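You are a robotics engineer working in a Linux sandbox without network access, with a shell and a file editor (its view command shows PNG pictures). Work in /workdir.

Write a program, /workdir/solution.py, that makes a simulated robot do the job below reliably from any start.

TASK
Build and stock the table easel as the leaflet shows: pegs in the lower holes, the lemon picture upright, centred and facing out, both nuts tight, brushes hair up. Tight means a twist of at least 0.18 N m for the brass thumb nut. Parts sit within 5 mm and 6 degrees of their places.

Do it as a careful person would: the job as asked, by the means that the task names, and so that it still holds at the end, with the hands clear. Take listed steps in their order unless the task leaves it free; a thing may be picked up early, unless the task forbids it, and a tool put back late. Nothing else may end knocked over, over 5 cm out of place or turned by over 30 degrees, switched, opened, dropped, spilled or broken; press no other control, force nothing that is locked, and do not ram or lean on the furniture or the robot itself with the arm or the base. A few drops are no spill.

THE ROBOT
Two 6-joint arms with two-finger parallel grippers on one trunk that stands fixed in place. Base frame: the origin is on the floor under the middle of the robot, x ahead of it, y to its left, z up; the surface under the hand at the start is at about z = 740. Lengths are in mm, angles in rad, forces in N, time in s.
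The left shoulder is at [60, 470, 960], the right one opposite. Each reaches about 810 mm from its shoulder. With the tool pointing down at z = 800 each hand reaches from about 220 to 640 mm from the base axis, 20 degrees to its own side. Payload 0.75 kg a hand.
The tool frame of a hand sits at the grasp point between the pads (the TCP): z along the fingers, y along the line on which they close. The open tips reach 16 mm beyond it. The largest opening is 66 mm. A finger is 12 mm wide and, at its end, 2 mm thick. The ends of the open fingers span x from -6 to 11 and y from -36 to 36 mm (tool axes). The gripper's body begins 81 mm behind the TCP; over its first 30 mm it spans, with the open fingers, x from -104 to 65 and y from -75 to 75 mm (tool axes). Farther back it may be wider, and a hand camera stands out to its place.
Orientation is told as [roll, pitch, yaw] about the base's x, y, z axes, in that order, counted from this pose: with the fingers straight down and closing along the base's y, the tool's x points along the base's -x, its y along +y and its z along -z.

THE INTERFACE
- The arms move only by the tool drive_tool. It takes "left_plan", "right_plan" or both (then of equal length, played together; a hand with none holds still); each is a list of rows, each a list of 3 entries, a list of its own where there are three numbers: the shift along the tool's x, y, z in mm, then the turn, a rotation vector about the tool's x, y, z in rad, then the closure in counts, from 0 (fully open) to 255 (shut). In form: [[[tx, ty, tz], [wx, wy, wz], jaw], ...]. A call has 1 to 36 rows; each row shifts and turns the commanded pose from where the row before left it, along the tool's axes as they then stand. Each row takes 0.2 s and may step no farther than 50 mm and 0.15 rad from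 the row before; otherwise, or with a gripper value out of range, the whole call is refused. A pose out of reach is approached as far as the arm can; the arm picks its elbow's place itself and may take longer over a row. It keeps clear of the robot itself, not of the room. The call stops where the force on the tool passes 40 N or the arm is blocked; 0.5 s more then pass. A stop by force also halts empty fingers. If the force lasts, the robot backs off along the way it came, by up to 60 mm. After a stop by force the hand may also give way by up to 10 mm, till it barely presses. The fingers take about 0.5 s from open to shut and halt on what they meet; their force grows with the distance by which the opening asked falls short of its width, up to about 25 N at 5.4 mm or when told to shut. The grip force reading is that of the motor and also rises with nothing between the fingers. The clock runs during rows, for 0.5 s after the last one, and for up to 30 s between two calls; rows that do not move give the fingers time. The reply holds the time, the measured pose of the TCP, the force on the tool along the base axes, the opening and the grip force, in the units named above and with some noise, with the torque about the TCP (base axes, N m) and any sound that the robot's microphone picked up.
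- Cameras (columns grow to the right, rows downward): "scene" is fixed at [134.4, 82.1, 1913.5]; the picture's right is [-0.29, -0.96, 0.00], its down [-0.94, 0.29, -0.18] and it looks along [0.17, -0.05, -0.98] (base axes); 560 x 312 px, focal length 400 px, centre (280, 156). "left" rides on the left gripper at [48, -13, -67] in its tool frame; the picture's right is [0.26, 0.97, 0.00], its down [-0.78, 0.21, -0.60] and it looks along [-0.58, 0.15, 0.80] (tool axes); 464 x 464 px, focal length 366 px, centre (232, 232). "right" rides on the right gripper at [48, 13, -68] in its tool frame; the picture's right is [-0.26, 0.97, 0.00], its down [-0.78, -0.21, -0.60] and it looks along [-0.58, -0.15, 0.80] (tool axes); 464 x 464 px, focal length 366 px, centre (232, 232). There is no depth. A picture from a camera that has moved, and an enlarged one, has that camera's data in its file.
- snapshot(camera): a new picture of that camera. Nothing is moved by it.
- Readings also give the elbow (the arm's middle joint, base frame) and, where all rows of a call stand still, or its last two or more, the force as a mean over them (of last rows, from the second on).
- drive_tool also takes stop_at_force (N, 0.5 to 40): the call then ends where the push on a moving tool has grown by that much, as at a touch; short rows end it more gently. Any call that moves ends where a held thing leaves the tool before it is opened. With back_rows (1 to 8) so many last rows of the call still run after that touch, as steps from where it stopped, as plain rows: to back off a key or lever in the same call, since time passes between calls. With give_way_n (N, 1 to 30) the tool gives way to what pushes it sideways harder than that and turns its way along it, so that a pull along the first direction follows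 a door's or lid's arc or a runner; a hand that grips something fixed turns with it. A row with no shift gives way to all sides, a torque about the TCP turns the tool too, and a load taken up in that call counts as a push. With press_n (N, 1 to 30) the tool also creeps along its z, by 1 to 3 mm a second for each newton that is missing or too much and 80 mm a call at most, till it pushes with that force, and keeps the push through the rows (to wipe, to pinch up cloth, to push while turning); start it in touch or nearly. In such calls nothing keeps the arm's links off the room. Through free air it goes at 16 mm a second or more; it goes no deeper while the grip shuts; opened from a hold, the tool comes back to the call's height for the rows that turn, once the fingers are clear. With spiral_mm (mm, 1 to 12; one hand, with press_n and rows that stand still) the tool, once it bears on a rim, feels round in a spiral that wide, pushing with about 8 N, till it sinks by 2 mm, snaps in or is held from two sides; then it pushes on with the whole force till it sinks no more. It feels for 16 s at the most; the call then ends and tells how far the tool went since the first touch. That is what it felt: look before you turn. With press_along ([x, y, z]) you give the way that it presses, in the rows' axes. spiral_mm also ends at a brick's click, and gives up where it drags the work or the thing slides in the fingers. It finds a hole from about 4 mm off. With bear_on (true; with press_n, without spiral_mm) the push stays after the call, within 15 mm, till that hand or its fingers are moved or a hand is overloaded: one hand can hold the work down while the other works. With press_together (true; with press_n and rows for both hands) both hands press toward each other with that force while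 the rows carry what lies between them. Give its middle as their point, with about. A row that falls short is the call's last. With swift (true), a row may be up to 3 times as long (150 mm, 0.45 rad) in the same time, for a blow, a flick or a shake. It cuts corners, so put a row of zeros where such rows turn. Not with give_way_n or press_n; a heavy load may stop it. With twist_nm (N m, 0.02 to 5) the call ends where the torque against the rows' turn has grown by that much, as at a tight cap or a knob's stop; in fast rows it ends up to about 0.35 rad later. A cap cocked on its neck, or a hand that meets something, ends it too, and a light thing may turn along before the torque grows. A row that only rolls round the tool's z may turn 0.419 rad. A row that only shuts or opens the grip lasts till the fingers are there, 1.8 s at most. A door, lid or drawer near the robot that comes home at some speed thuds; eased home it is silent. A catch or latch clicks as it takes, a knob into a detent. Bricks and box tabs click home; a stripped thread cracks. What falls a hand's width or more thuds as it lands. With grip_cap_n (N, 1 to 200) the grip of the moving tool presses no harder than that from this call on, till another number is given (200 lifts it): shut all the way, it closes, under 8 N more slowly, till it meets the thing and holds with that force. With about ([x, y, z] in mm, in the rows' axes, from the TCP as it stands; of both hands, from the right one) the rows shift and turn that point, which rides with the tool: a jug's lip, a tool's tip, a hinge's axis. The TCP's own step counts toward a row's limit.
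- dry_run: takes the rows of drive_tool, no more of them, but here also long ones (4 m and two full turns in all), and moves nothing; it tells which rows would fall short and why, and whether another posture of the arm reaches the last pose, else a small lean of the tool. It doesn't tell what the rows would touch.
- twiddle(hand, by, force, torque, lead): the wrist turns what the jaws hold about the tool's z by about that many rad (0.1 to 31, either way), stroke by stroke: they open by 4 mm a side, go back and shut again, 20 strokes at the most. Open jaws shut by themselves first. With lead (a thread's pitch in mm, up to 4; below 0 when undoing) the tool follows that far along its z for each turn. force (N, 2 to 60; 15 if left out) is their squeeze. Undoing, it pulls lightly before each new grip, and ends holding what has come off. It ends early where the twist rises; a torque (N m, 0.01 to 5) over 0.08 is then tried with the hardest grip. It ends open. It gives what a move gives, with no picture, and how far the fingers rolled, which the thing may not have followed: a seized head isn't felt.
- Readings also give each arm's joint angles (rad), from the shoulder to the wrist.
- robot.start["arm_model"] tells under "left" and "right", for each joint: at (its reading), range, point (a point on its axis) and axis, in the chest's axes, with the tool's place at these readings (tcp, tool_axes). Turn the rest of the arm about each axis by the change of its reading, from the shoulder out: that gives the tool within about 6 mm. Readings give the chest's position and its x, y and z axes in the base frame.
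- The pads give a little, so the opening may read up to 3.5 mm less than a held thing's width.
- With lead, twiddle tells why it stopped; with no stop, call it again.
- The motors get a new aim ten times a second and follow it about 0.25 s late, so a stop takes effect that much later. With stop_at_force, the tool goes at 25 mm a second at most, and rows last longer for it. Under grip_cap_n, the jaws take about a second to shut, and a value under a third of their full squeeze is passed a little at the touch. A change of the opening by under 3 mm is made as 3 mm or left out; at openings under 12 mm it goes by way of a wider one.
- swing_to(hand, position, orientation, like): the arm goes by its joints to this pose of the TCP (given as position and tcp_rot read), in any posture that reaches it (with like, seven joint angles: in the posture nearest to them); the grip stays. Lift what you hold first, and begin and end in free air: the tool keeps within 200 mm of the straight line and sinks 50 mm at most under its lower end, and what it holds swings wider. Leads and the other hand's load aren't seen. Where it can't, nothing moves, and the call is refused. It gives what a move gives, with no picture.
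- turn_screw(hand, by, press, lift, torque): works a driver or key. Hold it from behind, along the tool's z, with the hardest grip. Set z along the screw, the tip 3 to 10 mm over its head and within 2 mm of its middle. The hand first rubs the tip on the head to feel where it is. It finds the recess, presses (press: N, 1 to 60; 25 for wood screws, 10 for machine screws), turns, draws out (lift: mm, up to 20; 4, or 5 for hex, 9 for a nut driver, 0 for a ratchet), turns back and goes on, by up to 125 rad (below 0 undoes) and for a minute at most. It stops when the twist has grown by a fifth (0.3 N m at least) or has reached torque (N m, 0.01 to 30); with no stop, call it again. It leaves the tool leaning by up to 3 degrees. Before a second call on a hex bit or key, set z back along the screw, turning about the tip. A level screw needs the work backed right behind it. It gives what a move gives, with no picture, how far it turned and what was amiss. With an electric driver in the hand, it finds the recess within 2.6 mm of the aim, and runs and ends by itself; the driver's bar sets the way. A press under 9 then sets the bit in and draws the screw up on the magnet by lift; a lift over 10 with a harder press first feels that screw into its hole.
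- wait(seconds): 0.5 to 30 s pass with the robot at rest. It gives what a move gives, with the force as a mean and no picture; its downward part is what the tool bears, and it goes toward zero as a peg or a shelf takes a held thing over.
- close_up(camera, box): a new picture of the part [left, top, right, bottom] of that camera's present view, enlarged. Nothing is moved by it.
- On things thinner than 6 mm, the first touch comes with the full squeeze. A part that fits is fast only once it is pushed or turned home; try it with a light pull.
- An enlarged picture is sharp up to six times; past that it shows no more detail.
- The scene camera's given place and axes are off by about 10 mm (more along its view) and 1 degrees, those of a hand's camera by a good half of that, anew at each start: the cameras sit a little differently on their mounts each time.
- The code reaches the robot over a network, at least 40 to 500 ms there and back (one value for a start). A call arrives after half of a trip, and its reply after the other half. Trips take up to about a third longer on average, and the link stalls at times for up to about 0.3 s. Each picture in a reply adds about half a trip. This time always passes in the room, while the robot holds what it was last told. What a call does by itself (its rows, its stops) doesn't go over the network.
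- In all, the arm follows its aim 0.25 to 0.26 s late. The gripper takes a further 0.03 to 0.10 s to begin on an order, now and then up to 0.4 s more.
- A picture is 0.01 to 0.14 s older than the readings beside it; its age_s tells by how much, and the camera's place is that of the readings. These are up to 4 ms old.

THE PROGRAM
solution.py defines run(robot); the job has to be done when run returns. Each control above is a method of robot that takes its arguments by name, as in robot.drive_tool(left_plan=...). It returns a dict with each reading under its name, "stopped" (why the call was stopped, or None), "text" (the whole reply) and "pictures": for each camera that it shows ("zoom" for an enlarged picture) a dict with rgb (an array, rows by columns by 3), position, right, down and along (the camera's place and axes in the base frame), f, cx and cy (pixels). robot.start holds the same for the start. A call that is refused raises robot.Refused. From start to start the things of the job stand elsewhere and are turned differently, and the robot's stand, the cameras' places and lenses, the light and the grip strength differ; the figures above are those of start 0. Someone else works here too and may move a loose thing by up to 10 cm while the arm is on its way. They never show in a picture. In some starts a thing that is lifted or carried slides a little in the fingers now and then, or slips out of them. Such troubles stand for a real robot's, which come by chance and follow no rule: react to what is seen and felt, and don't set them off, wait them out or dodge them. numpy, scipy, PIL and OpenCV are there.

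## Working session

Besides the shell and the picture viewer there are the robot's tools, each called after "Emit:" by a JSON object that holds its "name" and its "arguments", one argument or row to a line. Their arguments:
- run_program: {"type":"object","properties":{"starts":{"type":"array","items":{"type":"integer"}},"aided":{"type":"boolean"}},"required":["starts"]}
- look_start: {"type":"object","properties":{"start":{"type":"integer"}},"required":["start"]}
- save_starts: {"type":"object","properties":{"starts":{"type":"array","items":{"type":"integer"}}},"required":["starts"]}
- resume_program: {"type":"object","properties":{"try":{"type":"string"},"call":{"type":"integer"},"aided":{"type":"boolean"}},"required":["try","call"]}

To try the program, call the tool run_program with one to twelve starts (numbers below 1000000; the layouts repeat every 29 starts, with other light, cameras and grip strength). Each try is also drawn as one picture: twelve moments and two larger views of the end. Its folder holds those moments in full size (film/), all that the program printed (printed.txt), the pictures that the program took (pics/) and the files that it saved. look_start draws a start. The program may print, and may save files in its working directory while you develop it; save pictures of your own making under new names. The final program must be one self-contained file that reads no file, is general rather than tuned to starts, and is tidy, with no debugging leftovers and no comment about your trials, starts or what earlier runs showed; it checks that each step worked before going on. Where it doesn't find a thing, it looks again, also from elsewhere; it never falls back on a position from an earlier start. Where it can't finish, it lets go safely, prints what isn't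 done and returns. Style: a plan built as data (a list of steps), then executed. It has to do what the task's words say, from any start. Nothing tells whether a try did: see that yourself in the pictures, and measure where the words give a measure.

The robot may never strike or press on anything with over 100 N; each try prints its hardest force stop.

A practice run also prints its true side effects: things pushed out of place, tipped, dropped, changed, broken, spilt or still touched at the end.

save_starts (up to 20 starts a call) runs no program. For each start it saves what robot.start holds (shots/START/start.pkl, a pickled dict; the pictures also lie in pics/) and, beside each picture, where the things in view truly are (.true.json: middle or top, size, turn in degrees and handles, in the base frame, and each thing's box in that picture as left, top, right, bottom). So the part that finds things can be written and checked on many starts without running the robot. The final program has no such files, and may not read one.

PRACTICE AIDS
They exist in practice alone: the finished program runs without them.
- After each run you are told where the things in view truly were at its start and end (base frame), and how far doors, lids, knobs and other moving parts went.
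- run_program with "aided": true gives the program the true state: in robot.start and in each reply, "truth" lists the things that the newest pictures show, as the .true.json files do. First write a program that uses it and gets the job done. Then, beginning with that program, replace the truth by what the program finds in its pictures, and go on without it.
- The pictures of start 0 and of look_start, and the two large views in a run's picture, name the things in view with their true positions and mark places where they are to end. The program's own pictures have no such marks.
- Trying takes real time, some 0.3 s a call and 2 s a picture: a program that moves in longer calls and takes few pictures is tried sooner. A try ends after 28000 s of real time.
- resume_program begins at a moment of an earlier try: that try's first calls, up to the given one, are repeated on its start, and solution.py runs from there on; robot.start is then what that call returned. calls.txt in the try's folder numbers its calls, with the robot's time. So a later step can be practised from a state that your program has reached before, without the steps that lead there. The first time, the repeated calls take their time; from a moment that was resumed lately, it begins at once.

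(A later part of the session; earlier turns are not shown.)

```bash
cd /workdir; ls; wc -l src/*.py; cat build.py; cat src/a_geometry.py src/b_shapes.py
```

```text
__pycache__
build.py
caldata.pkl
caldata2.pkl
calfit.py
calfit2.py
calfit3.py
calposes.pkl
dev.py
errfit.py
fake.py
fingfit.py
fric.py
geo_fit.pkl
geofit.py
getcal.py
kin.py
lib.py
mont.py
offs.pkl
parts.py
pics
replay.py
runs
shots
solution.py
src
start0
t_cal.py
t_find.py
t_plan.py
truth.py
v
vis.py
  162 src/a_geometry.py
  187 src/b_shapes.py
  199 src/c_vision.py
  135 src/d_belief.py
  148 src/e_arm.py
  191 src/f_world.py
  310 src/g_find.py
  174 src/h_grasp.py
   23 src/z_dev.py
 1529 total
import glob,sys
def text(dev=False):
    s=''.join(open(f).read() for f in sorted(glob.glob('/workdir/src/[a-y]_*.py')))
    return s+(open('/workdir/src/z_dev.py').read() if dev else '')
if __name__=='__main__':
    open('/workdir/lib.py','w').write(text(False))
    if len(sys.argv)>1:open('/workdir/solution.py','w').write(text(sys.argv[1]=='dev'))
"""Builds and stocks the table easel with two arms.

Every thing has a solid model. One Kalman filter holds the poses of the things and of the cameras together
with the errors of the joints, and is fed by fitting the models' edges to pictures. Grasps and paths are
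chosen against these models, and the steps of PLAN are then carried out and checked one after the other.
Lengths are in mm, angles in rad; poses are 4 x 4 matrices.
"""
import itertools
from dataclasses import dataclass

import cv2
import numpy as np
from scipy.ndimage import gaussian_filter1d
from scipy.sparse.csgraph import dijkstra
from scipy.spatial import ConvexHull
from scipy.spatial.transform import Rotation

# ---------------------------------------------------------------- poses

X, Y, Z = np.eye(3)
DOWN = np.diag([-1.0, 1.0, -1.0])
TABLE_Z = 740.0


class Trouble(Exception):
    """A step did not go as it should."""


def norm(v):
    return np.linalg.norm(v, axis=-1)


def unit(v):
    return np.asarray(v, float) / norm(v)[..., None]


def pose(rot=np.eye(3), place=(0, 0, 0)):
    T = np.eye(4)
    T[:3, :3], T[:3, 3] = rot, place
    return T


def shift(*place):
    return pose(place=np.ravel(place))


def turn(axis, angle):
    return pose(Rotation.from_rotvec(np.asarray(axis, float) * angle).as_matrix())


def turn_about(point, axis, angle):
    return shift(point) @ turn(axis, angle) @ shift(-np.asarray(point))


def inv(T):
    return pose(T[:3, :3].T, -T[:3, :3].T @ T[:3, 3])


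def move(T, points):
    return np.asarray(points, float) @ T[:3, :3].T + T[:3, 3]


def nudge(T, step):
    """T after a shift and a turn along its own axes."""
    return T @ pose(Rotation.from_rotvec(step[3:]).as_matrix(), step[:3])


def gap(A, B):
    """The step that nudges A onto B."""
    D = inv(A) @ B
    return np.r_[D[:3, 3], Rotation.from_matrix(D[:3, :3]).as_rotvec()]


def between(A, B, spacing=8.0):
    """Poses on the straight way from A to B, both included."""
    step = gap(A, B)
    count = int(max(norm(step[:3]), 150 * norm(step[3:])) / spacing) + 2
    return np.array([nudge(A, step * s) for s in np.linspace(0, 1, count)])


def adjoint(T):
    R = T[:3, :3]
    return np.block([[R, np.cross(T[:3, 3], R.T).T], [np.zeros((3, 3)), R]])


def angle_between(a, b):
    return np.arctan2(norm(np.cross(a, b)), np.sum(a * b, -1))


def swing(a, b):
    """The least turn that takes direction a to direction b."""
    axis = np.cross(a, b)
    if norm(axis) < 1e-9:
        axis = np.cross(a, X if abs(unit(a)[0]) < 0.9 else Y)
    return turn(unit(axis), angle_between(a, b))


def heading(v):
    return np.arctan2(v[1], v[0])


# ---------------------------------------------------------------- kinematics

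SIDES = {'left': 1.0, 'right': -1.0}
UPPER_ARM, FOREARM, HAND = np.array([59.55, 0.0, 300.0]), 300.0, 199.8
JOINT_LOW = np.array([-1.5, -1.3, 0.42, -2.95, 0.22, -2.95])
JOINT_HIGH = np.array([1.9, 1.15, 2.85, 2.95, 1.85, 2.95])


def shoulder(side):
    return np.array([60.0, 470.0 * side, 960.0])


def hinge(axis, angle):
    """Stacked turns about the y (1) or z (2) axis."""
    i, j = (axis + 1) % 3, (axis + 2) % 3
    T = np.broadcast_to(np.eye(4), np.shape(angle) + (4, 4)).copy()
    T[..., i, i] = T[..., j, j] = np.cos(angle)
    T[..., j, i] = np.sin(angle)
    T[..., i, j] = -T[..., j, i]
    return T


def chain(side, q):
    """The frames of the six joints and of the tool, for one posture or a stack of them."""
    frames = [shift(shoulder(side)) @ hinge(2, -side * q[..., 0])]
    frames.append(frames[-1] @ hinge(1, q[..., 1]))
    frames.append(frames[-1] @ shift(UPPER_ARM) @ hinge(1, q[..., 2]))
    frames.append(frames[-1] @ shift(0, 0, FOREARM) @ hinge(2, -side * q[..., 3]))
    frames.append(frames[-1] @ hinge(1, q[..., 4]))
    frames.append(frames[-1] @ hinge(2, -side * q[..., 5]))
    return frames + [frames[-1] @ shift(0, 0, HAND)]


def forward(side, q):
    return chain(side, q)[-1]


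def screws(side, q):
    """The tool's twist in the base frame for each joint's turn."""
    frames = chain(side, q)[:6]
    axes = np.array([F[:3, 1] if j in (1, 2, 4) else -side * F[:3, 2] for j, F in enumerate(frames)])
    return np.c_[np.cross([F[:3, 3] for F in frames], axes), axes].T


def inverse(side, T):
    """Joint angles for a tool pose or a stack of them; NaN where it is out of reach."""
    wrist = T[..., :3, 3] - HAND * T[..., :3, 2] - shoulder(side)
    waist = np.arctan2(wrist[..., 1], wrist[..., 0])
    length, crook = norm(UPPER_ARM), np.arctan2(UPPER_ARM[0], UPPER_ARM[2])
    cosine = (norm(wrist) ** 2 - length ** 2 - FOREARM ** 2) / (2 * length * FOREARM)
    bend = np.arccos(np.where(np.abs(cosine) < 1, cosine, np.nan))
    lift = np.arctan2(norm(wrist[..., :2]), wrist[..., 2])
    lift = lift - np.arctan2(FOREARM * np.sin(bend), length + FOREARM * cosine)
    M = hinge(1, -lift - bend) @ hinge(2, -waist) @ T
    return np.stack([-side * waist, lift - crook, bend + crook, -side * np.arctan2(M[..., 1, 2], M[..., 0, 2]),
                     np.arccos(np.clip(M[..., 2, 2], -1, 1)), -side * np.arctan2(M[..., 2, 1], -M[..., 2, 0])], -1)


def slack(q):
    """How far a posture is from the nearest bound of the joints; below 0 when beyond it."""
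    return np.nan_to_num(np.minimum(q - JOINT_LOW, JOINT_HIGH - q).min(-1), nan=-1.0)


# ---------------------------------------------------------------- solid models

# Brightness and two hues of each colour (see tone), counted from the table's, and how much they vary.
COLOURS = {
    'table': ((0, 0, 0), (0.18, 0.05, 0.05)),
    'wood': ((0.13, 0.36, 0.29), (0.2, 0.1, 0.1)),
    'dark': ((-0.23, 0.44, 0.19), (0.13, 0.1, 0.09)),
    'white': ((0.25, 0.16, -0.08), (0.17, 0.06, 0.1)),
    'brass': ((0, 0.33, 0.7), (0.22, 0.14, 0.3)),
    'yellow': ((0.12, 0.38, 1.0), (0.2, 0.14, 0.26)),
    'green': ((-0.12, -0.22, 0.27), (0.2, 0.12, 0.1)),
    'teal': ((-0.25, -0.39, -0.46), (0.25, 0.16, 0.15)),
    'red': ((-0.13, 0.95, 0.4), (0.2, 0.25, 0.16)),
    'blue': ((-0.08, -0.05, -0.65), (0.2, 0.15, 0.22)),
    'print': ((0.15, 0.2, 0.15), (0.3, 0.15, 0.45)),
    'hair': ((-0.25, 0.65, 0.65), (0.18, 0.2, 0.25)),
    'black': ((-0.4, 0.16, -0.11), (0.2, 0.06, 0.08))}
PAINTS = {colour: k for k, colour in enumerate(COLOURS)}
TONES, TONE_SPREADS = np.array(list(COLOURS.values()), np.float32).transpose(1, 0, 2)


def box(xs, ys, zs):
    return np.array(list(itertools.product(xs, ys, zs)), float)


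def lathe(profile, at=(0, 0), count=24):
    """Points of a turned shape from (height, radius) pairs."""
    angle = np.arange(count) * 2 * np.pi / count
    ring = np.c_[np.cos(angle), np.sin(angle)]
    return np.vstack([np.c_[at + radius * 1.005 * ring, np.full(count, z)] for z, radius in profile])


class Solid:
    """The convex hull of some points, less its holes."""

    def __init__(self, points, colour='black', holes=()):
        self.points, self.colour = np.array(points, float), colour
        self.holes = [Solid(hole) for hole in holes]
        hull = ConvexHull(self.points)
        planes, self.triangles = hull.equations, hull.simplices
        first = np.unique(np.round(planes, 4) + 0.0, axis=0, return_index=True)[1]
        self.normals, self.offsets = planes[first, :3], planes[first, 3]
        edges = np.array([(*np.delete(corners, k), i, j) for i, corners in enumerate(hull.simplices)
                          for k, j in enumerate(hull.neighbors[i])
                          if i < j and planes[i, :3] @ planes[j, :3] < 0.99999])
        self.edges, self.faces = self.points[edges[:, :2]], planes[edges[:, 2:], :3]
        self.sharp = np.sum(self.faces[:, 0] * self.faces[:, 1], 1) < 0.6
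        self.low, self.high = self.points.min(0), self.points.max(0)
        self.middle = (self.low + self.high) / 2
        self.radius = norm(self.points - self.middle).max()

    def span(self, origin, rays):
        """Where rays enter and leave the hull, and the face that they enter by."""
        slope = rays @ self.normals.T
        slope[np.abs(slope) < 1e-9] = 1e-9
        reach = -(self.normals @ origin + self.offsets) / slope
        entry = np.where(slope < 0, reach, -1e9)
        return entry.max(1), np.where(slope > 0, reach, 1e9).min(1), entry.argmax(1)

    def distance(self, points):
        """A lower bound of the points' distances from the hull; below 0 inside."""
        beyond = np.maximum(self.low - points, points - self.high)
        outside = np.where(beyond.max(1) > 0, norm(np.maximum(beyond, 0)), -1e9)
        return np.maximum((points @ self.normals.T + self.offsets).max(1), outside)

    def skin(self, spacing):
        """Points spread over the hull."""
        patches = []
        for corners in self.points[self.triangles]:
            count = int(2 * norm(corners - np.roll(corners, 1, 0)).max() / spacing) + 1
            a, b = np.triu_indices(count + 1)
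            patches.append(np.c_[a, b - a, count - b] @ corners / count)
        points = np.vstack([self.points] + patches)
        return points[np.unique(np.floor(points / spacing + 0.37), axis=0, return_index=True)[1]]


class Shape:
    """Solids that move together. Its symmetry about z is 1, 2 or, for a turned shape, 0."""

    def __init__(self, solids, symmetry=1):
        self.solids, self.symmetry, self.colour = solids, symmetry, solids[0].colour
        self.points = np.vstack([solid.points for solid in solids])
        self.low, self.high = self.points.min(0), self.points.max(0)
        self.middle = (self.low + self.high) / 2
        self.radius = norm(self.points - self.middle).max()

    def skin(self, spacing):
        return np.vstack([solid.skin(spacing) for solid in self.solids])


PLATE_Z, TRAY_Z, BAR_Z = 18.0, 38.0, 54.0
SOCKETS = {'far': (10.0, -20.0), 'near': (10.0, 120.0)}
WELLS = {'yellow': (-52, -100), 'green': (-52, -150), 'teal': (1, -125), 'red': (55, -100), 'blue': (55, -150)}
POST_LENGTH, STUD_TOP, PEG_HOLE, HOLDER_FLOOR = 235.0, 261.0, 55.0, 6.0


def base_shape():
    radii = {'yellow': 15.7, 'green': 15.7, 'teal': 23.6, 'red': 5.3, 'blue': 5.3}
    rings = {'yellow': 21.2, 'green': 21.2, 'red': 10.9, 'blue': 10.9}
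    sockets = [box((x - 7.3, x + 7.3), (y - 11.3, y + 11.3), (PLATE_Z, BAR_Z)) for x, y in SOCKETS.values()]
    wells = [lathe([(PLATE_Z + 1, radii[name]), (TRAY_Z, radii[name])], at) for name, at in WELLS.items()]
    return Shape([Solid(box((-75, 75), (-175, 175), (4, PLATE_Z)), 'wood'),
                  Solid(box((-8, 28), (-50, 150), (PLATE_Z, BAR_Z)), 'wood', sockets),
                  Solid(box((-74.4, 74.4), (-174.3, -75.7), (PLATE_Z, TRAY_Z)), 'wood', wells)]
                 + [Solid(lathe([(TRAY_Z, r), (TRAY_Z + 0.1, r)], WELLS[name]), name) for name, r in rings.items()])


def upright_shape():
    wood = np.vstack([box((-7, 7), (-11, 11), (2, POST_LENGTH - 2)), box((-5, 5), (-9, 9), (0, POST_LENGTH))])
    bores = [lathe([(-7, 4.3), (7, 4.3)], (z, 0))[:, ::-1] for z in (PEG_HOLE, 95)]
    stud = lathe([(POST_LENGTH, 2.9), (STUD_TOP, 2.9)], count=16)
    return Shape([Solid(wood, 'wood', bores), Solid(stud, 'brass')], 2)


def slots(zs):
    return [box((-8, 8), (y - 12, y + 12), zs) for y in (-70, 70)]


def turned(*pieces):
    return Shape([Solid(lathe(profile), colour, [lathe(bore) for bore in bores])
                  for colour, profile, *bores in pieces], 0)


def pot_shape(colour):
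    return turned((colour, [(0, 14.8), (29, 14.8)]), (colour, [(29, 15.9), (40, 15.9)]))


def brush_shape(colour):
    """Its bright ferrule mirrors the table."""
    return turned((colour, [(0, 3), (25, 4), (60, 5.2), (88, 5.9), (95.5, 5.8)]), ('table', [(95.5, 5.8), (132, 4.3)]),
                  ('hair', [(132, 4.2), (137, 4.7), (144, 3.2), (150.5, 0.5)]))


SHAPES = {
    'base': base_shape(),
    'leaflet': Shape([Solid(np.vstack([box((-73, -71), (-210, 210), (0,)), box((71, 73), (-210, 210), (266,))]), 'white')]),
    'canvas': Shape([Solid(box((-8, 8), (-90, 90), (0, 130)), 'white')]),
    'holder': Shape([Solid(box((-29.5, 29.5), (-59.5, 59.5), (0, HOLDER_FLOOR)), 'white')]
                    + [Solid(box(xs, (-60, 60), (0, 24)), 'white') for xs in ((-30, -8.7), (8.7, 30))], 2),
    'rack': Shape([Solid(box((-30, 30), (-85, 85), (0, 24)), 'white',
                         [lathe([(4, 4.5), (24, 4.5)], (0, y)) for y in (-60, -20, 20, 60)])], 2),
    'ledge': Shape([Solid(box((-36, 16), (-105, 105), (0, 14)), 'wood', slots((0, 14))),
                    Solid(box((-36, -29.3), (-105, 105), (14, 21)), 'wood')]),
    'upright': upright_shape(),
    'rail': Shape([Solid(box((-12, 12), (-92, 92), (0, 14)), 'wood',
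                         [lathe([(0, 3.75), (14, 3.75)], (0, y)) for y in (-70, 70)])], 2),
    'clamp': Shape([Solid(box((-33, 16), (-95, 95), (8.5, 20)), 'dark', slots((8.5, 20)))]
                   + [Solid(box(xs, (-45, 45), (0, 8.5)), 'dark') for xs in ((-33, -27.5), (10, 16))]),
    'cup': turned(('teal', [(0, 21.7), (56, 25.4)], [(3, 19.8), (56, 23.4)])),
    'yellow pot': pot_shape('yellow'),
    'green pot': pot_shape('green'),
    'red brush': brush_shape('red'),
    'blue brush': brush_shape('blue'),
    'nut': turned(('brass', [(5, 12.7), (15.8, 12.7)], [(5, 3.3), (15.8, 3.3)]), ('brass', [(0, 8), (5, 8)], [(0, 3.3), (5, 3.3)])),
    'peg': turned(('dark', [(16, 6), (17, 6.9), (44.8, 6.9), (46, 5.8)]), ('dark', [(0, 3.3), (0.7, 3.8), (16, 3.8)])),
}
CANVAS_IN_HOLDER = Shape(SHAPES['canvas'].solids
                         + [Solid(solid.points - HOLDER_FLOOR * Z, 'white') for solid in SHAPES['holder'].solids], 2)

PAD = np.array([3.7, 0.0, 8.0])
WIDEST = 66.0
FINGER_TIP = np.array([(x, y, 16) for x in (-1.5, 9) for y in (0, 1.5)]
                      + [(x, y, -10) for x in (-12, 16.5) for y in (2.5, 13)], float)
FINGER_ROOT = np.vstack([FINGER_TIP[4:], box((-24, 27), (5.5, 26), (-42,)), box((-31, 33), (7, 28), (-56,)),
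                         box((-22, 25), (8, 28), (-78,))])
MOUNT = np.array([(x, y, z) for y in (-23, 23)
                  for x, z in ((-108, -97), (-118, -120), (-75, -143), (-40, -139), (-40, -113), (-62, -111))], float)


def hand_pieces(side):
    """The hulls of a gripper without its fingers, in the tool frame."""
    return [box((-23, 24), (-77, 77), (-105, -76)), box((20, 62), (-30 * side, 0), (-98, -74)),
            box((-42, 14), (-23, 23), (-140, -88)), MOUNT, box((-32, 32), (-32, 32), (-225, -140))]


def swollen(points, by):
    return (points[:, None] + by * np.vstack([np.eye(3), -np.eye(3)])).reshape(-1, 3)


FINGERS = {sign: Shape([Solid(swollen(piece, 1.2) * (1, sign, 1)) for piece in (FINGER_TIP, FINGER_ROOT)])
           for sign in (1, -1)}
HANDS = {side: Shape([Solid(piece) for piece in hand_pieces(side)]) for side in SIDES.values()}
UPPER_LINK = Shape([Solid(box((-35, 35), (-50, 50), (-50, 335))), Solid(box((0, 95), (-50, 50), (265, 335))),
                    Solid(box((-70, 70), (-70, 70), (-70, 50)))])
LOWER_LINK = Shape([Solid(box((-32, 32), (-42, 42), (-30, FOREARM)))])
```

```bash
cd /workdir; cat src/c_vision.py src/d_belief.py
```

```text
# ---------------------------------------------------------------- fitting models to pictures

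def tone(rgb):
    """Brightness and two hues, all as logarithms, so that a camera's gains only shift them."""
    level = np.log(np.asarray(rgb, np.float32) + 12)
    red, green, blue = np.moveaxis(level, -1, 0)
    return np.stack([level.mean(-1) * 0.6, red - green, (red + green) / 2 - blue], -1)


class Picture:
    """An image with its lens and the camera that took it."""

    def __init__(self, camera, rgb, focal, centre):
        self.camera, self.rgb, self.focal, self.centre = camera, rgb, focal, np.array(centre) - 0.5
        self.size = np.array(rgb.shape[1::-1])
        self.blurred = {}

    def pixels(self, points):
        return points[..., :2] / np.maximum(points[..., 2:], 1e-3) * self.focal + self.centre

    def rays(self, pixels):
        return unit(np.c_[(pixels - self.centre) / self.focal, np.ones(len(pixels))])

    def holds(self, pixels, margin=0):
        return ((pixels > margin) & (pixels < self.size - 1 - margin)).all(-1)

    def sample(self, pixels, blur=1):
        if blur not in self.blurred:
            self.blurred[blur] = cv2.GaussianBlur(self.rgb.astype(np.float32), (0, 0), 0.8 * blur)
        pixels = pixels.astype(np.float32)
        return cv2.remap(self.blurred[blur], pixels[..., 0], pixels[..., 1], cv2.INTER_LINEAR,
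                         borderMode=cv2.BORDER_REPLICATE)


IN_HOLE = -0.5


def cast(origin, rays, placed):
    """Depth, paint, shade and index of the placed shape that each ray meets first."""
    depth, shades = np.full(len(rays), 1e6), np.full(len(rays), np.nan)
    paint, who = np.zeros(len(rays), int), np.full(len(rays), -1)
    for k, (shape, T) in enumerate(placed):
        middle = move(T, shape.middle) - origin
        near = np.flatnonzero(middle @ middle - (rays @ middle) ** 2 < shape.radius ** 2)
        if not len(near):
            continue
        start, along = (origin - T[:3, 3]) @ T[:3, :3], rays[near] @ T[:3, :3]
        for solid in shape.solids:
            middle = solid.middle - start
            close = middle @ middle - (along @ middle) ** 2 < solid.radius ** 2
            if not close.any():
                continue
            entry, leave, face = solid.span(start, along[close])
            shade = 0.2 * (solid.normals[face] @ T[2, :3] - 1)
            for hole in solid.holes:
                first, last, _ = hole.span(start, along[close])
                through = (first <= entry + 0.01) & (last > entry)
                entry, shade = np.where(through, last, entry), np.where(through, IN_HOLE, shade)
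            met = (entry < leave - 0.01) & (entry > 0) & (entry < depth[near[close]])
            i = near[close][met]
            depth[i], paint[i], shades[i], who[i] = entry[met], PAINTS[solid.colour], shade[met], k
    return depth, paint, shades, who


@dataclass
class Outline:
    """Points on a shape's visible edges: where they should show, and how they move with its pose."""
    pixels: np.ndarray
    across: np.ndarray
    contrast: np.ndarray
    slopes: np.ndarray
    scale: float


def outline(picture, C, shape, T, others, count=240):
    """The outline of a shape at T among others, seen from C; None where too little of it shows."""
    local = inv(C) @ T
    eye, edges = inv(local)[:3, 3], []
    for solid in shape.solids:
        facing = np.sum((eye - solid.edges[:, :1]) * solid.faces, 2) > 0
        edges.append(solid.edges[(facing[:, 0] != facing[:, 1]) | (facing.all(1) & solid.sharp)])
        edges += [hole.edges[hole.sharp] for hole in solid.holes]
    edges = np.vstack(edges)
    lengths = norm(edges[:, 1] - edges[:, 0])
    run = (np.arange(8 * count) + 0.5) / (8 * count) * lengths.sum()
    ends = np.cumsum(lengths)
    k = np.searchsorted(ends, run)
    along = (edges[k, 1] - edges[k, 0]) / lengths[k, None]
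    points = edges[k, 1] - along * (ends[k] - run)[:, None]
    seen = move(local, points)
    pixels = picture.pixels(seen)
    tangent = picture.pixels(move(local, points + 0.1 * along)) - pixels
    i = np.flatnonzero((seen[:, 2] > 15) & picture.holds(pixels, 4) & (norm(tangent) * seen[:, 2] > 0.025 * picture.focal))
    i = i[np.sort(np.unique(np.floor(pixels[i] / 2) @ (1, 4096), return_index=True)[1])]
    if len(i) < 10:
        return None
    i = i[np.unique(np.linspace(0, len(i) - 1, 2 * count).astype(int))]
    points, seen, pixels, across = points[i], seen[i], pixels[i], unit(tangent[i])[:, ::-1] * (1, -1)
    rays = picture.rays(np.vstack([pixels - 1.2 * across, pixels + 1.2 * across])) @ C[:3, :3].T
    depth, paint, shade, who = (a.reshape(2, -1) for a in cast(C[:3, 3], rays, [(shape, T)] + others))
    beyond, leeway = depth - norm(seen), 1.5 + 6 * norm(seen) / picture.focal
    contrast = np.diff(TONES[paint] + shade[..., None] * X, axis=0)[0]
    contrast[(paint == PAINTS['brass']).any(0) & (norm(contrast) > 0.07)] = np.nan
    keep = ((beyond.min(0) > -leeway) & (np.abs(beyond).min(0) < leeway) & (who == 0).any(0)
            & ~(norm(contrast) < 0.07) & (paint != PAINTS['black']).all(0))
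    if keep.sum() < 10:
        return None
    pull = np.c_[across, -np.sum(across * seen[:, :2], 1) / seen[:, 2]] * picture.focal / seen[:, 2:] @ local[:3, :3]
    return Outline(pixels[keep], across[keep], unit(contrast[keep]), np.c_[pull, np.cross(points, pull)][keep],
                   picture.focal / np.median(seen[keep, 2]))


def responses(picture, line, reach, step=1):
    """Across each point of an outline: how well the picture shows its contrast there, and any contrast."""
    offsets = step * np.arange(-reach - 1, reach + 2)[None, :, None] * line.across[:, None]
    sideways = 1.5 * step * line.across[:, None, ::-1] * (1, -1)
    profile = sum(picture.sample(line.pixels[:, None] + offsets + k * sideways, step) for k in (-1, 0, 1)) / 3
    tones = tone(profile)
    change = (tones[:, 2:] - tones[:, :-2]) / 2
    match = np.sum(change * line.contrast[:, None], 2)
    score = np.where(np.isnan(match), 0.7 * norm(change), np.maximum(match, 0) ** 2 / (norm(change) + 1e-6))
    return score, norm(profile[:, 2:] - profile[:, :-2])


def find_edges(picture, line, reach):
    """How many pixels off each point its edge is found, and how clearly."""
    score, raw = responses(picture, line, reach)
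    offsets, rows = np.arange(-reach, reach + 1), np.arange(len(score))
    inner, peaks = score[:, 1:-1], np.zeros_like(score)
    peaks[:, 1:-1] = inner * ((inner >= score[:, :-2]) & (inner > score[:, 2:]))
    k = (np.sqrt(np.minimum(peaks, 0.12)) * np.exp(-0.5 * (offsets / (0.8 * reach)) ** 2)).argmax(1)
    clarity = np.clip((peaks[rows, k] - 0.008) / 0.025, 0, 1)
    k = np.clip(k, 2, len(offsets) - 3)
    k = k + np.stack([raw[rows, k - 1], raw[rows, k], raw[rows, k + 1]]).argmax(0) - 1
    a, b, c = raw[rows, k - 1], raw[rows, k], raw[rows, k + 1]
    return offsets[k] + np.clip((a - c) / (2 * np.minimum(a - 2 * b + c, -1e-6)), -1, 1), clarity


DRAWS = np.random.default_rng(0).standard_normal((2400, 6))


def search(picture, line, spread):
    """The step, within a spread of poses, that lays an outline best on the picture's edges."""
    thin = slice(None, None, len(line.pixels) // 120 + 1)
    line = Outline(line.pixels[thin], line.across[thin], line.contrast[thin], line.slopes[thin], line.scale)
    J, prior = line.slopes, np.linalg.inv(spread)
    sway = np.sqrt(np.sum(J @ spread * J, 1).max())
    if sway < 1.2:
        return np.zeros(6)
    step = int(sway / 10) + 1
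    reach = int(3.5 * sway / step) + 4
    score = np.minimum(responses(picture, line, reach, step)[0] / 0.05, 1)
    steps = DRAWS @ np.linalg.cholesky(spread).T * np.linspace(0, 1.5, len(DRAWS))[:, None] ** 0.3
    for width in np.geomspace(max(sway / step / 2.5, 1), 0.7, 4):
        smooth = gaussian_filter1d(score, width, axis=1) * (1 + width / 1.5) ** 0.7
        at = np.clip(np.rint(steps @ J.T / step).astype(int) + reach, 0, 2 * reach)
        merit = 40 * smooth[np.arange(len(J)), at].mean(1) - 0.5 * np.sum(steps @ prior * steps, 1)
        best = steps[np.argsort(-merit)[:24]]
        narrower = np.linalg.inv(prior + 3 * J.T @ J / len(J) / (width * step) ** 2)
        steps = np.vstack([best, np.repeat(best, 50, 0) + DRAWS[:1200] @ np.linalg.cholesky(narrower).T * 0.7])
    return best[0]


@dataclass
class Fit:
    """A pose found in a picture, the share of its outline's points that were seen there, and what that tells."""
    T: np.ndarray
    quality: float
    count: int
    information: np.ndarray


def fit(picture, C, shape, T, others, spread, sought=None):
    """Fits a shape, believed to be at T with that covariance, to a picture; None if it doesn't show."""
    line = outline(picture, C, shape, T, others)
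    if line is None:
        return None
    prior, step = np.linalg.inv(spread), search(picture, line, spread if sought is None else sought)
    for reach in (5, 4, 3):
        line = outline(picture, C, shape, nudge(T, step), others)
        if line is None:
            return None
        error, clarity = find_edges(picture, line, reach)
        J, more = line.slopes, np.zeros(6)
        grain = np.hypot(0.4, 0.12 * line.scale)
        share = min(30 / len(J), 0.5) / grain ** 2
        for width in np.linspace(reach / 2, max(reach / 4, 1.5 * grain), 4):
            weight = share * clarity / (1 + ((error - J @ more) / width) ** 2) ** 2
            information = J.T @ (J * weight[:, None])
            more = np.linalg.solve(information + prior, J.T @ (weight * error) - prior @ step)
        step = step + more
        if reach < 5 and np.abs(J @ more).max() < 0.4:
            break
    good = (clarity > 0.3) & (np.abs(error - J @ more) < 2 * grain)
    ways = (line.across @ np.array([np.cos(np.arange(12) * np.pi / 12), np.sin(np.arange(12) * np.pi / 12)])) ** 4
    worst = ((good @ ways + 3 * good.mean()) / (ways.sum(0) + 3)).min()
    return Fit(nudge(T, step), (good.mean() + worst) / 2, len(good), information)


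# ---------------------------------------------------------------- what is believed of the world

class Filter:
    """The joint covariance of all small errors. Its members keep the best guesses themselves."""
    SIZE = 180

    def __init__(self):
        self.P, self.members, self.used = np.zeros((self.SIZE, self.SIZE)), [], 0

    def enrol(self, member, count):
        member.slot = slice(self.used, self.used + count)
        self.used += count
        self.members.append(member)

    def reset(self, slot, covariance):
        self.P[slot], self.P[:, slot] = 0, 0
        self.P[slot, slot] = covariance

    def spread(self, G):
        return G @ self.P @ G.T + np.diag([0.04] * 3 + [0.0004] * 3) ** 2

    def correct(self, G, step):
        change = self.P @ G.T @ np.linalg.solve(self.spread(G), step)
        for member in self.members:
            member.absorb(change[member.slot])

    def narrowed(self, G, information):
        link = self.P @ G.T
        P = self.P - link @ np.linalg.solve(np.eye(6) + information @ self.spread(G), information) @ link.T
        return (P + P.T) / 2


class Frame:
    """A pose that is known roughly, in the base frame or riding on a parent."""

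    def __init__(self, belief, name):
        self.belief, self.name, self.parent, self.local = belief, name, None, None
        belief.enrol(self, 6)

    @property
    def T(self):
        return self.local if self.parent is None else self.parent.T @ self.local

    def absorb(self, change):
        if self.local is not None:
            self.local = nudge(self.local, change)

    def slopes(self):
        """Its twist in the base frame for each error that the filter holds."""
        J = np.zeros((6, Filter.SIZE)) if self.parent is None else self.parent.slopes()
        J[:, self.slot] = adjoint(self.T)
        return J

    def covariance(self, sigmas, pivot):
        """That of shifts and turns along the base axes about a point, told in its own axes."""
        A = adjoint(inv(self.T) @ shift(pivot))
        return A @ np.diag(np.square(sigmas)) @ A.T

    def put(self, T, sigmas, parent=None, pivot=None):
        self.parent, self.local = parent, T if parent is None else inv(parent.T) @ T
        self.belief.reset(self.slot, self.covariance(sigmas, T[:3, 3] if pivot is None else pivot))

    def loosen(self, sigmas, pivot):
        self.belief.P[self.slot, self.slot] += self.covariance(sigmas, pivot)


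def doubt(shifted, turned_by):
    return np.array([shifted] * 3 + [turned_by] * 3)


def flat_doubt(shifted, turned_by):
    return np.array([shifted, shifted, 0.15, 0.001, 0.001, turned_by])


def relative(frame, to):
    """How the filter's errors move a frame, in its own axes, as seen from another."""
    return adjoint(inv(frame.T)) @ (frame.slopes() - to.slopes())


class Thing(Frame):
    """A thing of the job or near it; until it is found it has no pose."""

    def __init__(self, belief, name, kind):
        super().__init__(belief, name)
        self.kind, self.shape, self.handled, self.play, self.quality = kind, SHAPES[kind], False, None, None

    def jolt(self, share=1.0):
        """How far a jolt may shift and turn it, and about which point."""
        sigmas, pivot = self.play
        return share * sigmas, move(self.T, pivot)

    @property
    def found(self):
        return self.local is not None and (not isinstance(self.parent, Thing) or self.parent.found)

    @property
    def middle(self):
        return move(self.T, self.shape.middle)


class Joints:
    """An arm's true angles: the readings plus a fixed error, one that drifts with posture, and rounding."""
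    FIXED, DRIFT, ROUNDING = np.array([0.02, 0.01, 0.012, 0.045, 0.03, 0.04]), 0.0018, 0.0005

    def __init__(self, belief, side, reading):
        self.belief, self.side, self.reading, self.errors = belief, side, reading, np.zeros((3, 6))
        belief.enrol(self, 18)
        belief.reset(self.slot, np.diag(np.r_[self.FIXED, [self.DRIFT] * 6, [self.ROUNDING] * 6] ** 2))

    @property
    def q(self):
        return self.reading + self.errors.sum(0)

    @property
    def T(self):
        return forward(self.side, self.q)

    def absorb(self, change):
        self.errors += change.reshape(3, 6)

    def slopes(self):
        J = np.zeros((6, Filter.SIZE))
        J[:, self.slot] = np.tile(screws(self.side, self.q), 3)
        return J

    def moved(self, reading):
        kept = np.exp(-norm(reading - self.reading) / 0.6)
        keep, P = np.repeat([1, kept, 0], 6), self.belief.P
        P[self.slot] *= keep[:, None]
        P[:, self.slot] *= keep
        P[self.slot, self.slot] += np.diag(np.repeat([0, self.DRIFT, self.ROUNDING], 6) ** 2 * (1 - keep ** 2))
        self.errors *= keep.reshape(3, 6)
        self.reading = reading
```

```bash
cd /workdir; cat src/e_arm.py src/f_world.py
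```

```text
# ---------------------------------------------------------------- driving an arm

def joint_reading(reply, name):
    return np.delete(np.array(reply[name + '_joint angles'], float), 2)


def told_pose(shot):
    u, _, v = np.linalg.svd(np.array([shot['right'], shot['down'], shot['along']]).T)
    return pose(u @ v, shot['position'])


def hand_spheres(side):
    """Points with radii that cover a gripper and, apart from it, one finger."""
    def cover(pieces):
        skins = [Solid(points).skin(spacing) for points, spacing, _ in pieces]
        return np.vstack([np.c_[skin, np.full(len(skin), piece[2])] for skin, piece in zip(skins, pieces)])
    return (cover([(piece, 16, 4) for piece in hand_pieces(side)]),
            cover([(FINGER_TIP, 5, 0), (FINGER_ROOT, 11, 1.5)]))


class Arm:
    """An arm with its gripper and camera. It offsets each command by the joints' sag and friction."""
    PARKED = np.array([-0.9, -0.5, 1.7, 0.0, 1.5, 0.0])
    MASSES = ((1, 0.8, (20, 0, 200)), (2, 0.7, (0, 0, 160)), (5, 0.9, (0, 0, 90)))
    SOFTNESS = np.array([0, 2.75, 2.55, 9, 4.5, 0]) / 1000
    FRICTION = np.array([4, 12, 6.5, 4, 4, 5]) / 1000

    def __init__(self, world, name):
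        self.world, self.name, self.side = world, name, SIDES[name]
        start = world.robot.start
        self.joints = Joints(world.belief, self.side, joint_reading(start, name))
        self.camera = Frame(world.belief, name)
        self.camera.put(told_pose(start['pictures'][name]), doubt(5, 0.008), self.joints)
        self.hand, self.finger = hand_spheres(self.side)
        self.width, self.jaw, self.load = start[name + '_grip_width'], 0, None
        self.way, self.learned, self.sent, self.views = np.ones(6, int), np.zeros((2, 6)), None, 0

    @property
    def q(self):
        return self.joints.q

    @property
    def T(self):
        return self.joints.T

    def placed(self, q=None):
        """Its links and fingers as placed shapes."""
        frames = chain(self.side, self.q if q is None else q)
        return ([(UPPER_LINK, frames[1]), (LOWER_LINK, frames[2]), (HANDS[self.side], frames[6])]
                + [(FINGERS[sign], frames[6] @ shift(0, sign * self.width / 2, 0)) for sign in (1, -1)])

    def spheres(self, postures, opening):
        """Centres, for each posture, and radii of spheres that cover the arm."""
        frames, finger = chain(self.side, postures), self.finger + (0, opening / 2, 0, 0)
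        links = [(6, np.vstack([self.hand, finger, finger * (1, -1, 1, 1)])),
                 (2, np.array([(0, 0, z, 46.0) for z in range(0, 301, 30)])),
                 (1, np.array([(0, 0, z, 55.0) for z in range(180, 301, 40)]))]
        centres = [points[:, :3] @ frames[k][:, :3, :3].transpose(0, 2, 1) + frames[k][:, None, :3, 3]
                   for k, points in links]
        return np.concatenate(centres, 1), np.concatenate([points[:, 3] for _, points in links])

    def sag(self, q):
        frames, S, torque = chain(self.side, q), screws(self.side, q), np.zeros(6)
        for k, mass, centre in self.MASSES:
            torque[:k + 1] += 9.8e-3 * mass * (S[:3].T + np.cross(S[3:].T, move(frames[k], centre)))[:k + 1, 2]
        return self.SOFTNESS * torque

    def lag(self, q):
        """How far a command has to lead the joints, the way that they are going."""
        return self.sag(q) + self.FRICTION * self.way + self.learned[(self.way + 1) // 2, range(6)]

    def anchor(self):
        """Makes the commanded pose known by naming it."""
        q = self.joints.reading + self.sag(self.q)
        T = forward(self.side, q)
        try:
            self.world.call('swing_to', hand=self.name, position=T[:3, 3].tolist(), like=np.insert(q, 2, 0).tolist(),
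                            orientation=Rotation.from_matrix(T[:3, :3] @ DOWN).as_euler('xyz').tolist())
        except self.world.robot.Refused:
            pass
        self.sent = q

    def send(self, commands, **options):
        rows, last, longer = [], forward(self.side, self.sent), 3 if options.get('swift') else 1
        for T in forward(self.side, np.array(commands)):
            step = gap(last, T)
            parts = int(max(norm(step[:3]) / 49, norm(step[3:]) / 0.148) / longer) + 1
            for here in [nudge(last, step * (k + 1) / parts) for k in range(parts)]:
                row, last = gap(last, here), here
                rows.append([row[:3].tolist(), row[3:].tolist(), self.jaw])
        self.sent = commands[-1]
        for k in range(0, len(rows), 36):
            stopped = self.world.call('drive_tool', **{self.name + '_plan': rows[k:k + 36]}, **options)['stopped']
            if stopped:
                self.anchor()
                raise Trouble(f'the {self.name} arm was stopped: {stopped}')

    def follow(self, path, pace=35.0, touching=False):
        """Goes through the postures of a path, by at most pace mm a row."""
        path = np.vstack([self.q, path])
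        tools, turns = forward(self.side, path), np.abs(np.diff(path, axis=0))
        strides = np.maximum(norm(np.diff(tools[:, :3, 3], axis=0)), 260 * norm(turns))
        run = np.r_[0, np.cumsum(strides + 1e-6)]
        for count in itertools.count(1):
            ramp = np.minimum(np.minimum(np.arange(count) + 1, count - np.arange(count)), max(1, min(pace / 8, 4)))
            if run[-1] * ramp.max() / ramp.sum() <= pace:
                break
        stops = np.r_[0, np.cumsum(ramp)] / ramp.sum() * run[-1]
        postures = np.array([np.interp(stops, run, column) for column in path.T]).T
        commands = []
        for q, change in zip(postures, np.diff(postures, axis=0)[[0, *range(count)]]):
            self.way = np.where(np.abs(change) > 0.0004 / count, np.sign(change), self.way).astype(int)
            commands.append(q - self.joints.errors[:2].sum(0) + self.lag(q))
        self.send(commands + commands[-1:], swift=pace > 40)
        excess = self.sent - self.joints.reading - self.lag(self.q)
        if np.abs(excess).max() > 0.09:
            self.anchor()
            raise Trouble(f'the {self.name} arm did not get where it was sent')
        if not touching:
            used = (self.way + 1) // 2, range(6)
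            self.learned[used] = np.clip(self.learned[used] + excess * (0.8 if run[-1] < 40 else 0.4), -0.014, 0.014)

    def go(self, T, pace=12.0, touching=False):
        """Takes the tool to a pose in a straight line."""
        path = inverse(self.side, between(self.T, T))[1:]
        if slack(path).min() < -0.09 or np.abs(np.diff(np.vstack([self.q, path]), axis=0)).max() > 0.5:
            raise Trouble(f'the {self.name} arm cannot go straight there')
        self.follow(path, pace, touching)

    def off_by(self, T):
        step = gap(self.T, T)
        return max(norm(step[:3]), 80 * norm(step[3:]))

    def settle(self, T, within=1.0):
        """Goes to a pose and corrects until the readings agree."""
        for _ in range(5):
            if self.off_by(T) > within:
                self.go(T)

    def open(self, width):
        self.jaw = int(round(255 * (1 - np.clip(width, 0, WIDEST) / WIDEST)))
        self.send([self.sent] * 2)

    def shut(self, force):
        self.jaw = 255
        self.send([self.sent] * 3, grip_cap_n=force)


# ---------------------------------------------------------------- the world: looking and keeping clear

THINGS = {'base': 'base', 'leaflet': 'leaflet', 'canvas': 'canvas', 'holder': 'holder', 'rack': 'rack',
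          'ledge': 'ledge', 'upright 1': 'upright', 'upright 2': 'upright', 'rail': 'rail', 'clamp': 'clamp',
          'cup': 'cup', 'yellow pot': 'yellow pot', 'green pot': 'green pot', 'red brush': 'red brush',
          'blue brush': 'blue brush', 'nut 1': 'nut', 'nut 2': 'nut', 'peg 1': 'peg', 'peg 2': 'peg'}
PLATFORM = Shape([Solid(box((-200, 170), (-900, 900), (600, 845)))]
                 + [Solid(box((-20, 140), (y - 80, y + 80), (845, 1010))) for y in (-470, 470)])
UNSEEN = Shape([Solid(box((200, 1100), (-900, 900), (TABLE_Z, TABLE_Z + 160)))])
SEEN = 0.48


class World:
    """The robot, the things on the table and what the pictures tell of them."""

    def __init__(self, robot):
        self.robot, self.belief, self.random = robot, Filter(), np.random.default_rng(0)
        self.arms = [Arm(self, name) for name in SIDES]
        self.things = {name: Thing(self.belief, name, kind) for name, kind in THINGS.items()}
        self.lenses = {name: Picture(None, shot['rgb'], shot['f'], (shot['cx'], shot['cy']))
                       for name, shot in robot.start['pictures'].items()}
        self.table, self.surveyed = np.array([(450.0, 0.0), (451.0, 1.0)]), False

    def __getitem__(self, name):
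        return self.things[name]

    def other(self, arm):
        return self.arms[arm is self.arms[0]]

    def call(self, control, **arguments):
        reply = getattr(self.robot, control)(**arguments)
        for arm in self.arms:
            if arm.name + '_joint angles' in reply:
                reading, arm.width = joint_reading(reply, arm.name), reply[arm.name + '_grip_width']
                if arm.name + '_plan' in arguments or np.abs(reading - arm.joints.reading).max() > 1e-4:
                    arm.joints.moved(reading)
        return reply

    def placed(self, without=()):
        return [(thing.shape, thing.T) for thing in self.things.values() if thing.found and thing not in without]

    def backdrop(self, without=()):
        """All that a camera may see."""
        top = Shape([Solid(box(*self.table.T, (TABLE_Z - 30, TABLE_Z)), 'table')])
        return self.placed(without) + [(top, np.eye(4))] + [part for arm in self.arms for part in arm.placed()]

    def window(self, camera, C, points):
        """The part of a camera's view, as left, top, right and bottom, that shows some points enlarged."""
        lens = self.lenses[camera.name]
        pixels = np.clip(lens.pixels(move(inv(C), points)), 0, lens.size)
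        share = np.clip(((np.ptp(pixels, axis=0) + 16) / lens.size).max(), 1 / 4, 1)
        corner = np.clip((pixels.min(0) + pixels.max(0) - share * lens.size) / 2, 0, (1 - share) * lens.size)
        return np.rint(np.r_[corner, corner + share * lens.size]).astype(int).tolist()

    def shoot(self, camera, window=None):
        if window is None or window[2] - window[0] > 0.8 * self.lenses[camera.name].size[0]:
            shot = self.call('snapshot', camera=camera.name)['pictures'][camera.name]
        else:
            shot = self.call('close_up', camera=camera.name, box=window)['pictures']['zoom']
        return Picture(camera, shot['rgb'], shot['f'], (shot['cx'], shot['cy']))

    def measure(self, picture, thing, sought=None):
        """Corrects the belief by a thing's edges in a picture. True if seen, False if missed, None if hidden."""
        for again in (True, True, False):
            G = relative(thing, picture.camera)
            found = fit(picture, picture.camera.T, thing.shape, thing.T, self.backdrop([thing]),
                        self.belief.spread(G), sought)
            thing.quality = found and found.quality
            if found is None or found.count < 22:
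                return None
            if found.quality < SEEN:
                return False
            step = gap(thing.T, found.T)
            self.belief.correct(G, step)
            if not again or norm(step[:3]) < 4 and norm(step[3:]) < 0.03:
                self.belief.P = self.belief.narrowed(G, found.information)
                return True

    def track(self, picture, thing):
        """Measures a thing that may have been jolted since it was last seen."""
        if thing.play is not None:
            jolt = thing.covariance(*thing.jolt())
            spread, others = self.belief.spread(relative(thing, picture.camera)), self.backdrop([thing])
            calm, wild = (fit(picture, picture.camera.T, thing.shape, thing.T, others, spread + share * jolt)
                          for share in (0, 1))
            if calm and wild and wild.count > 30 and wild.quality > max(calm.quality + 0.08, SEEN + 0.07):
                self.belief.P[thing.slot, thing.slot] += jolt
        return self.measure(picture, thing)

    def look(self, camera, things, points=None):
        """Measures things in a new picture, enlarged around the points if any are given."""
        picture = self.shoot(camera, None if points is None else self.window(camera, camera.T, points))
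        return {thing: self.track(picture, thing) for thing in things if thing.found}

    def obstacles(self, arm, without=()):
        unseen = [] if self.surveyed else [(UNSEEN, np.eye(4))]
        return self.placed([arm.load, *without]) + self.other(arm).placed() + [(PLATFORM, np.eye(4))] + unseen


def clearance(points, radii, obstacles, floor=TABLE_Z, most=30.0):
    """For each set of spheres, its least distance from the table and the obstacles, up to a most."""
    least = np.minimum((points[..., 2] - radii).min(1) - floor, most)
    low, high = (points - radii[:, None]).min(1) - most, (points + radii[:, None]).max(1) + most
    for shape, T in obstacles:
        corners = move(T, box(*zip(shape.low, shape.high)))
        sets = np.flatnonzero(((low < corners.max(0)) & (high > corners.min(0))).all(1) & (least > -3))
        local = (points[sets] - T[:3, 3]) @ T[:3, :3]
        i, j = np.nonzero(np.maximum(shape.low - local, local - shape.high).max(2) - radii < least[sets, None])
        if len(i):
            distance = np.min([solid.distance(local[i, j]) for solid in shape.solids], 0)
            np.minimum.at(least, sets[i], distance - radii[j])
    return least


def arm_clearance(arm, postures, obstacles, opening=None, laden=False, floor=TABLE_Z):
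    """The clearance of an arm, and of its load if laden, in each posture."""
    points, radii = arm.spheres(postures, arm.width if opening is None else opening)
    if laden and arm.load:
        skin, tools = move(arm.load.local, SKINS[arm.load.kind]), forward(arm.side, postures)
        points = np.concatenate([points, skin @ tools[:, :3, :3].transpose(0, 2, 1) + tools[:, None, :3, 3]], 1)
        radii = np.r_[radii, np.zeros(len(skin))]
    return clearance(points, radii, obstacles, floor)


SKINS = {kind: shape.skin(max(6, shape.radius / 10)) for kind, shape in SHAPES.items()}
KEPT_UPRIGHT = ('cup', 'yellow pot', 'green pot')


def route(arm, goal, margin=18.0):
    """Postures that take an arm to a goal posture clear of everything, by way of random ones if need be."""
    world, start = arm.world, arm.q
    obstacles, weights = world.obstacles(arm), np.array([550, 500, 400, 130, 220, 110])
    ends = arm_clearance(arm, np.array([start, goal]), obstacles, laden=True) - 1.5

    def lean(postures):
        if arm.load is None or arm.load.kind not in KEPT_UPRIGHT:
            return np.zeros(len(postures))
        return angle_between((forward(arm.side, postures) @ arm.load.local)[:, :3, 2], Z)

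    def passable(postures):
        room = [end + 0.08 * norm((postures - q) * weights) for end, q in zip(ends, (start, goal))]
        return ((arm_clearance(arm, postures, obstacles, laden=True) >= np.minimum(np.minimum(*room), margin))
                & (lean(postures) < lean(np.array([start, goal])).max() + 0.5))

    def leg(a, b):
        return np.linspace(a, b, int(norm((b - a) * weights) / 18) + 2)

    nodes, verdicts = np.array([start, goal]), {}
    for spread in (0, 0.4, 0.6, 1, 1, 1.5, 2):
        share = np.clip(world.random.uniform(-0.3, 1.3, (60 if spread else 0, 1)), 0, 1)
        extra = start + share * (goal - start) + spread * (
            world.random.normal(0, (0.2, 0.25, 0.3, 0.35, 0.3, 0.35), (len(share), 6)) - (0, 0.3, 0, 0, 0, 0))
        extra = extra[slack(extra) > 0]
        nodes = np.vstack([nodes, extra[passable(extra)]]) if len(extra) else nodes
        lengths = norm((nodes[:, None] - nodes) * weights) + 120
        for (i, j), passed in verdicts.items():
            lengths[i, j] = lengths[j, i] = lengths[i, j] if passed else np.inf
        for _ in range(60):
            before = dijkstra(lengths, indices=1, return_predecessors=True)[1]
            if before[0] < 0:
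                break
            way = [0]
            while way[-1] != 1:
                way.append(before[way[-1]])
            for i, j in zip(way, way[1:]):
                if (i, j) not in verdicts:
                    verdicts[i, j] = passable(leg(nodes[i], nodes[j])).all()
                if not verdicts[i, j]:
                    lengths[i, j] = lengths[j, i] = np.inf
                    break
            else:
                return [leg(nodes[i], nodes[j]) for i, j in zip(way, way[1:])]
    raise Trouble(f'no way was found for the {arm.name} arm')


def drive(arm, legs):
    for leg in legs:
        arm.follow(leg[1:], 40.0 if arm.load else 80.0)


def travel(arm, goal):
    if np.abs(goal - arm.q).max() > 0.02:
        drive(arm, route(arm, goal))


def park(*arms):
    for arm in arms:
        if np.abs(Arm.PARKED - arm.q).max() > 0.15:
            travel(arm, Arm.PARKED)
```

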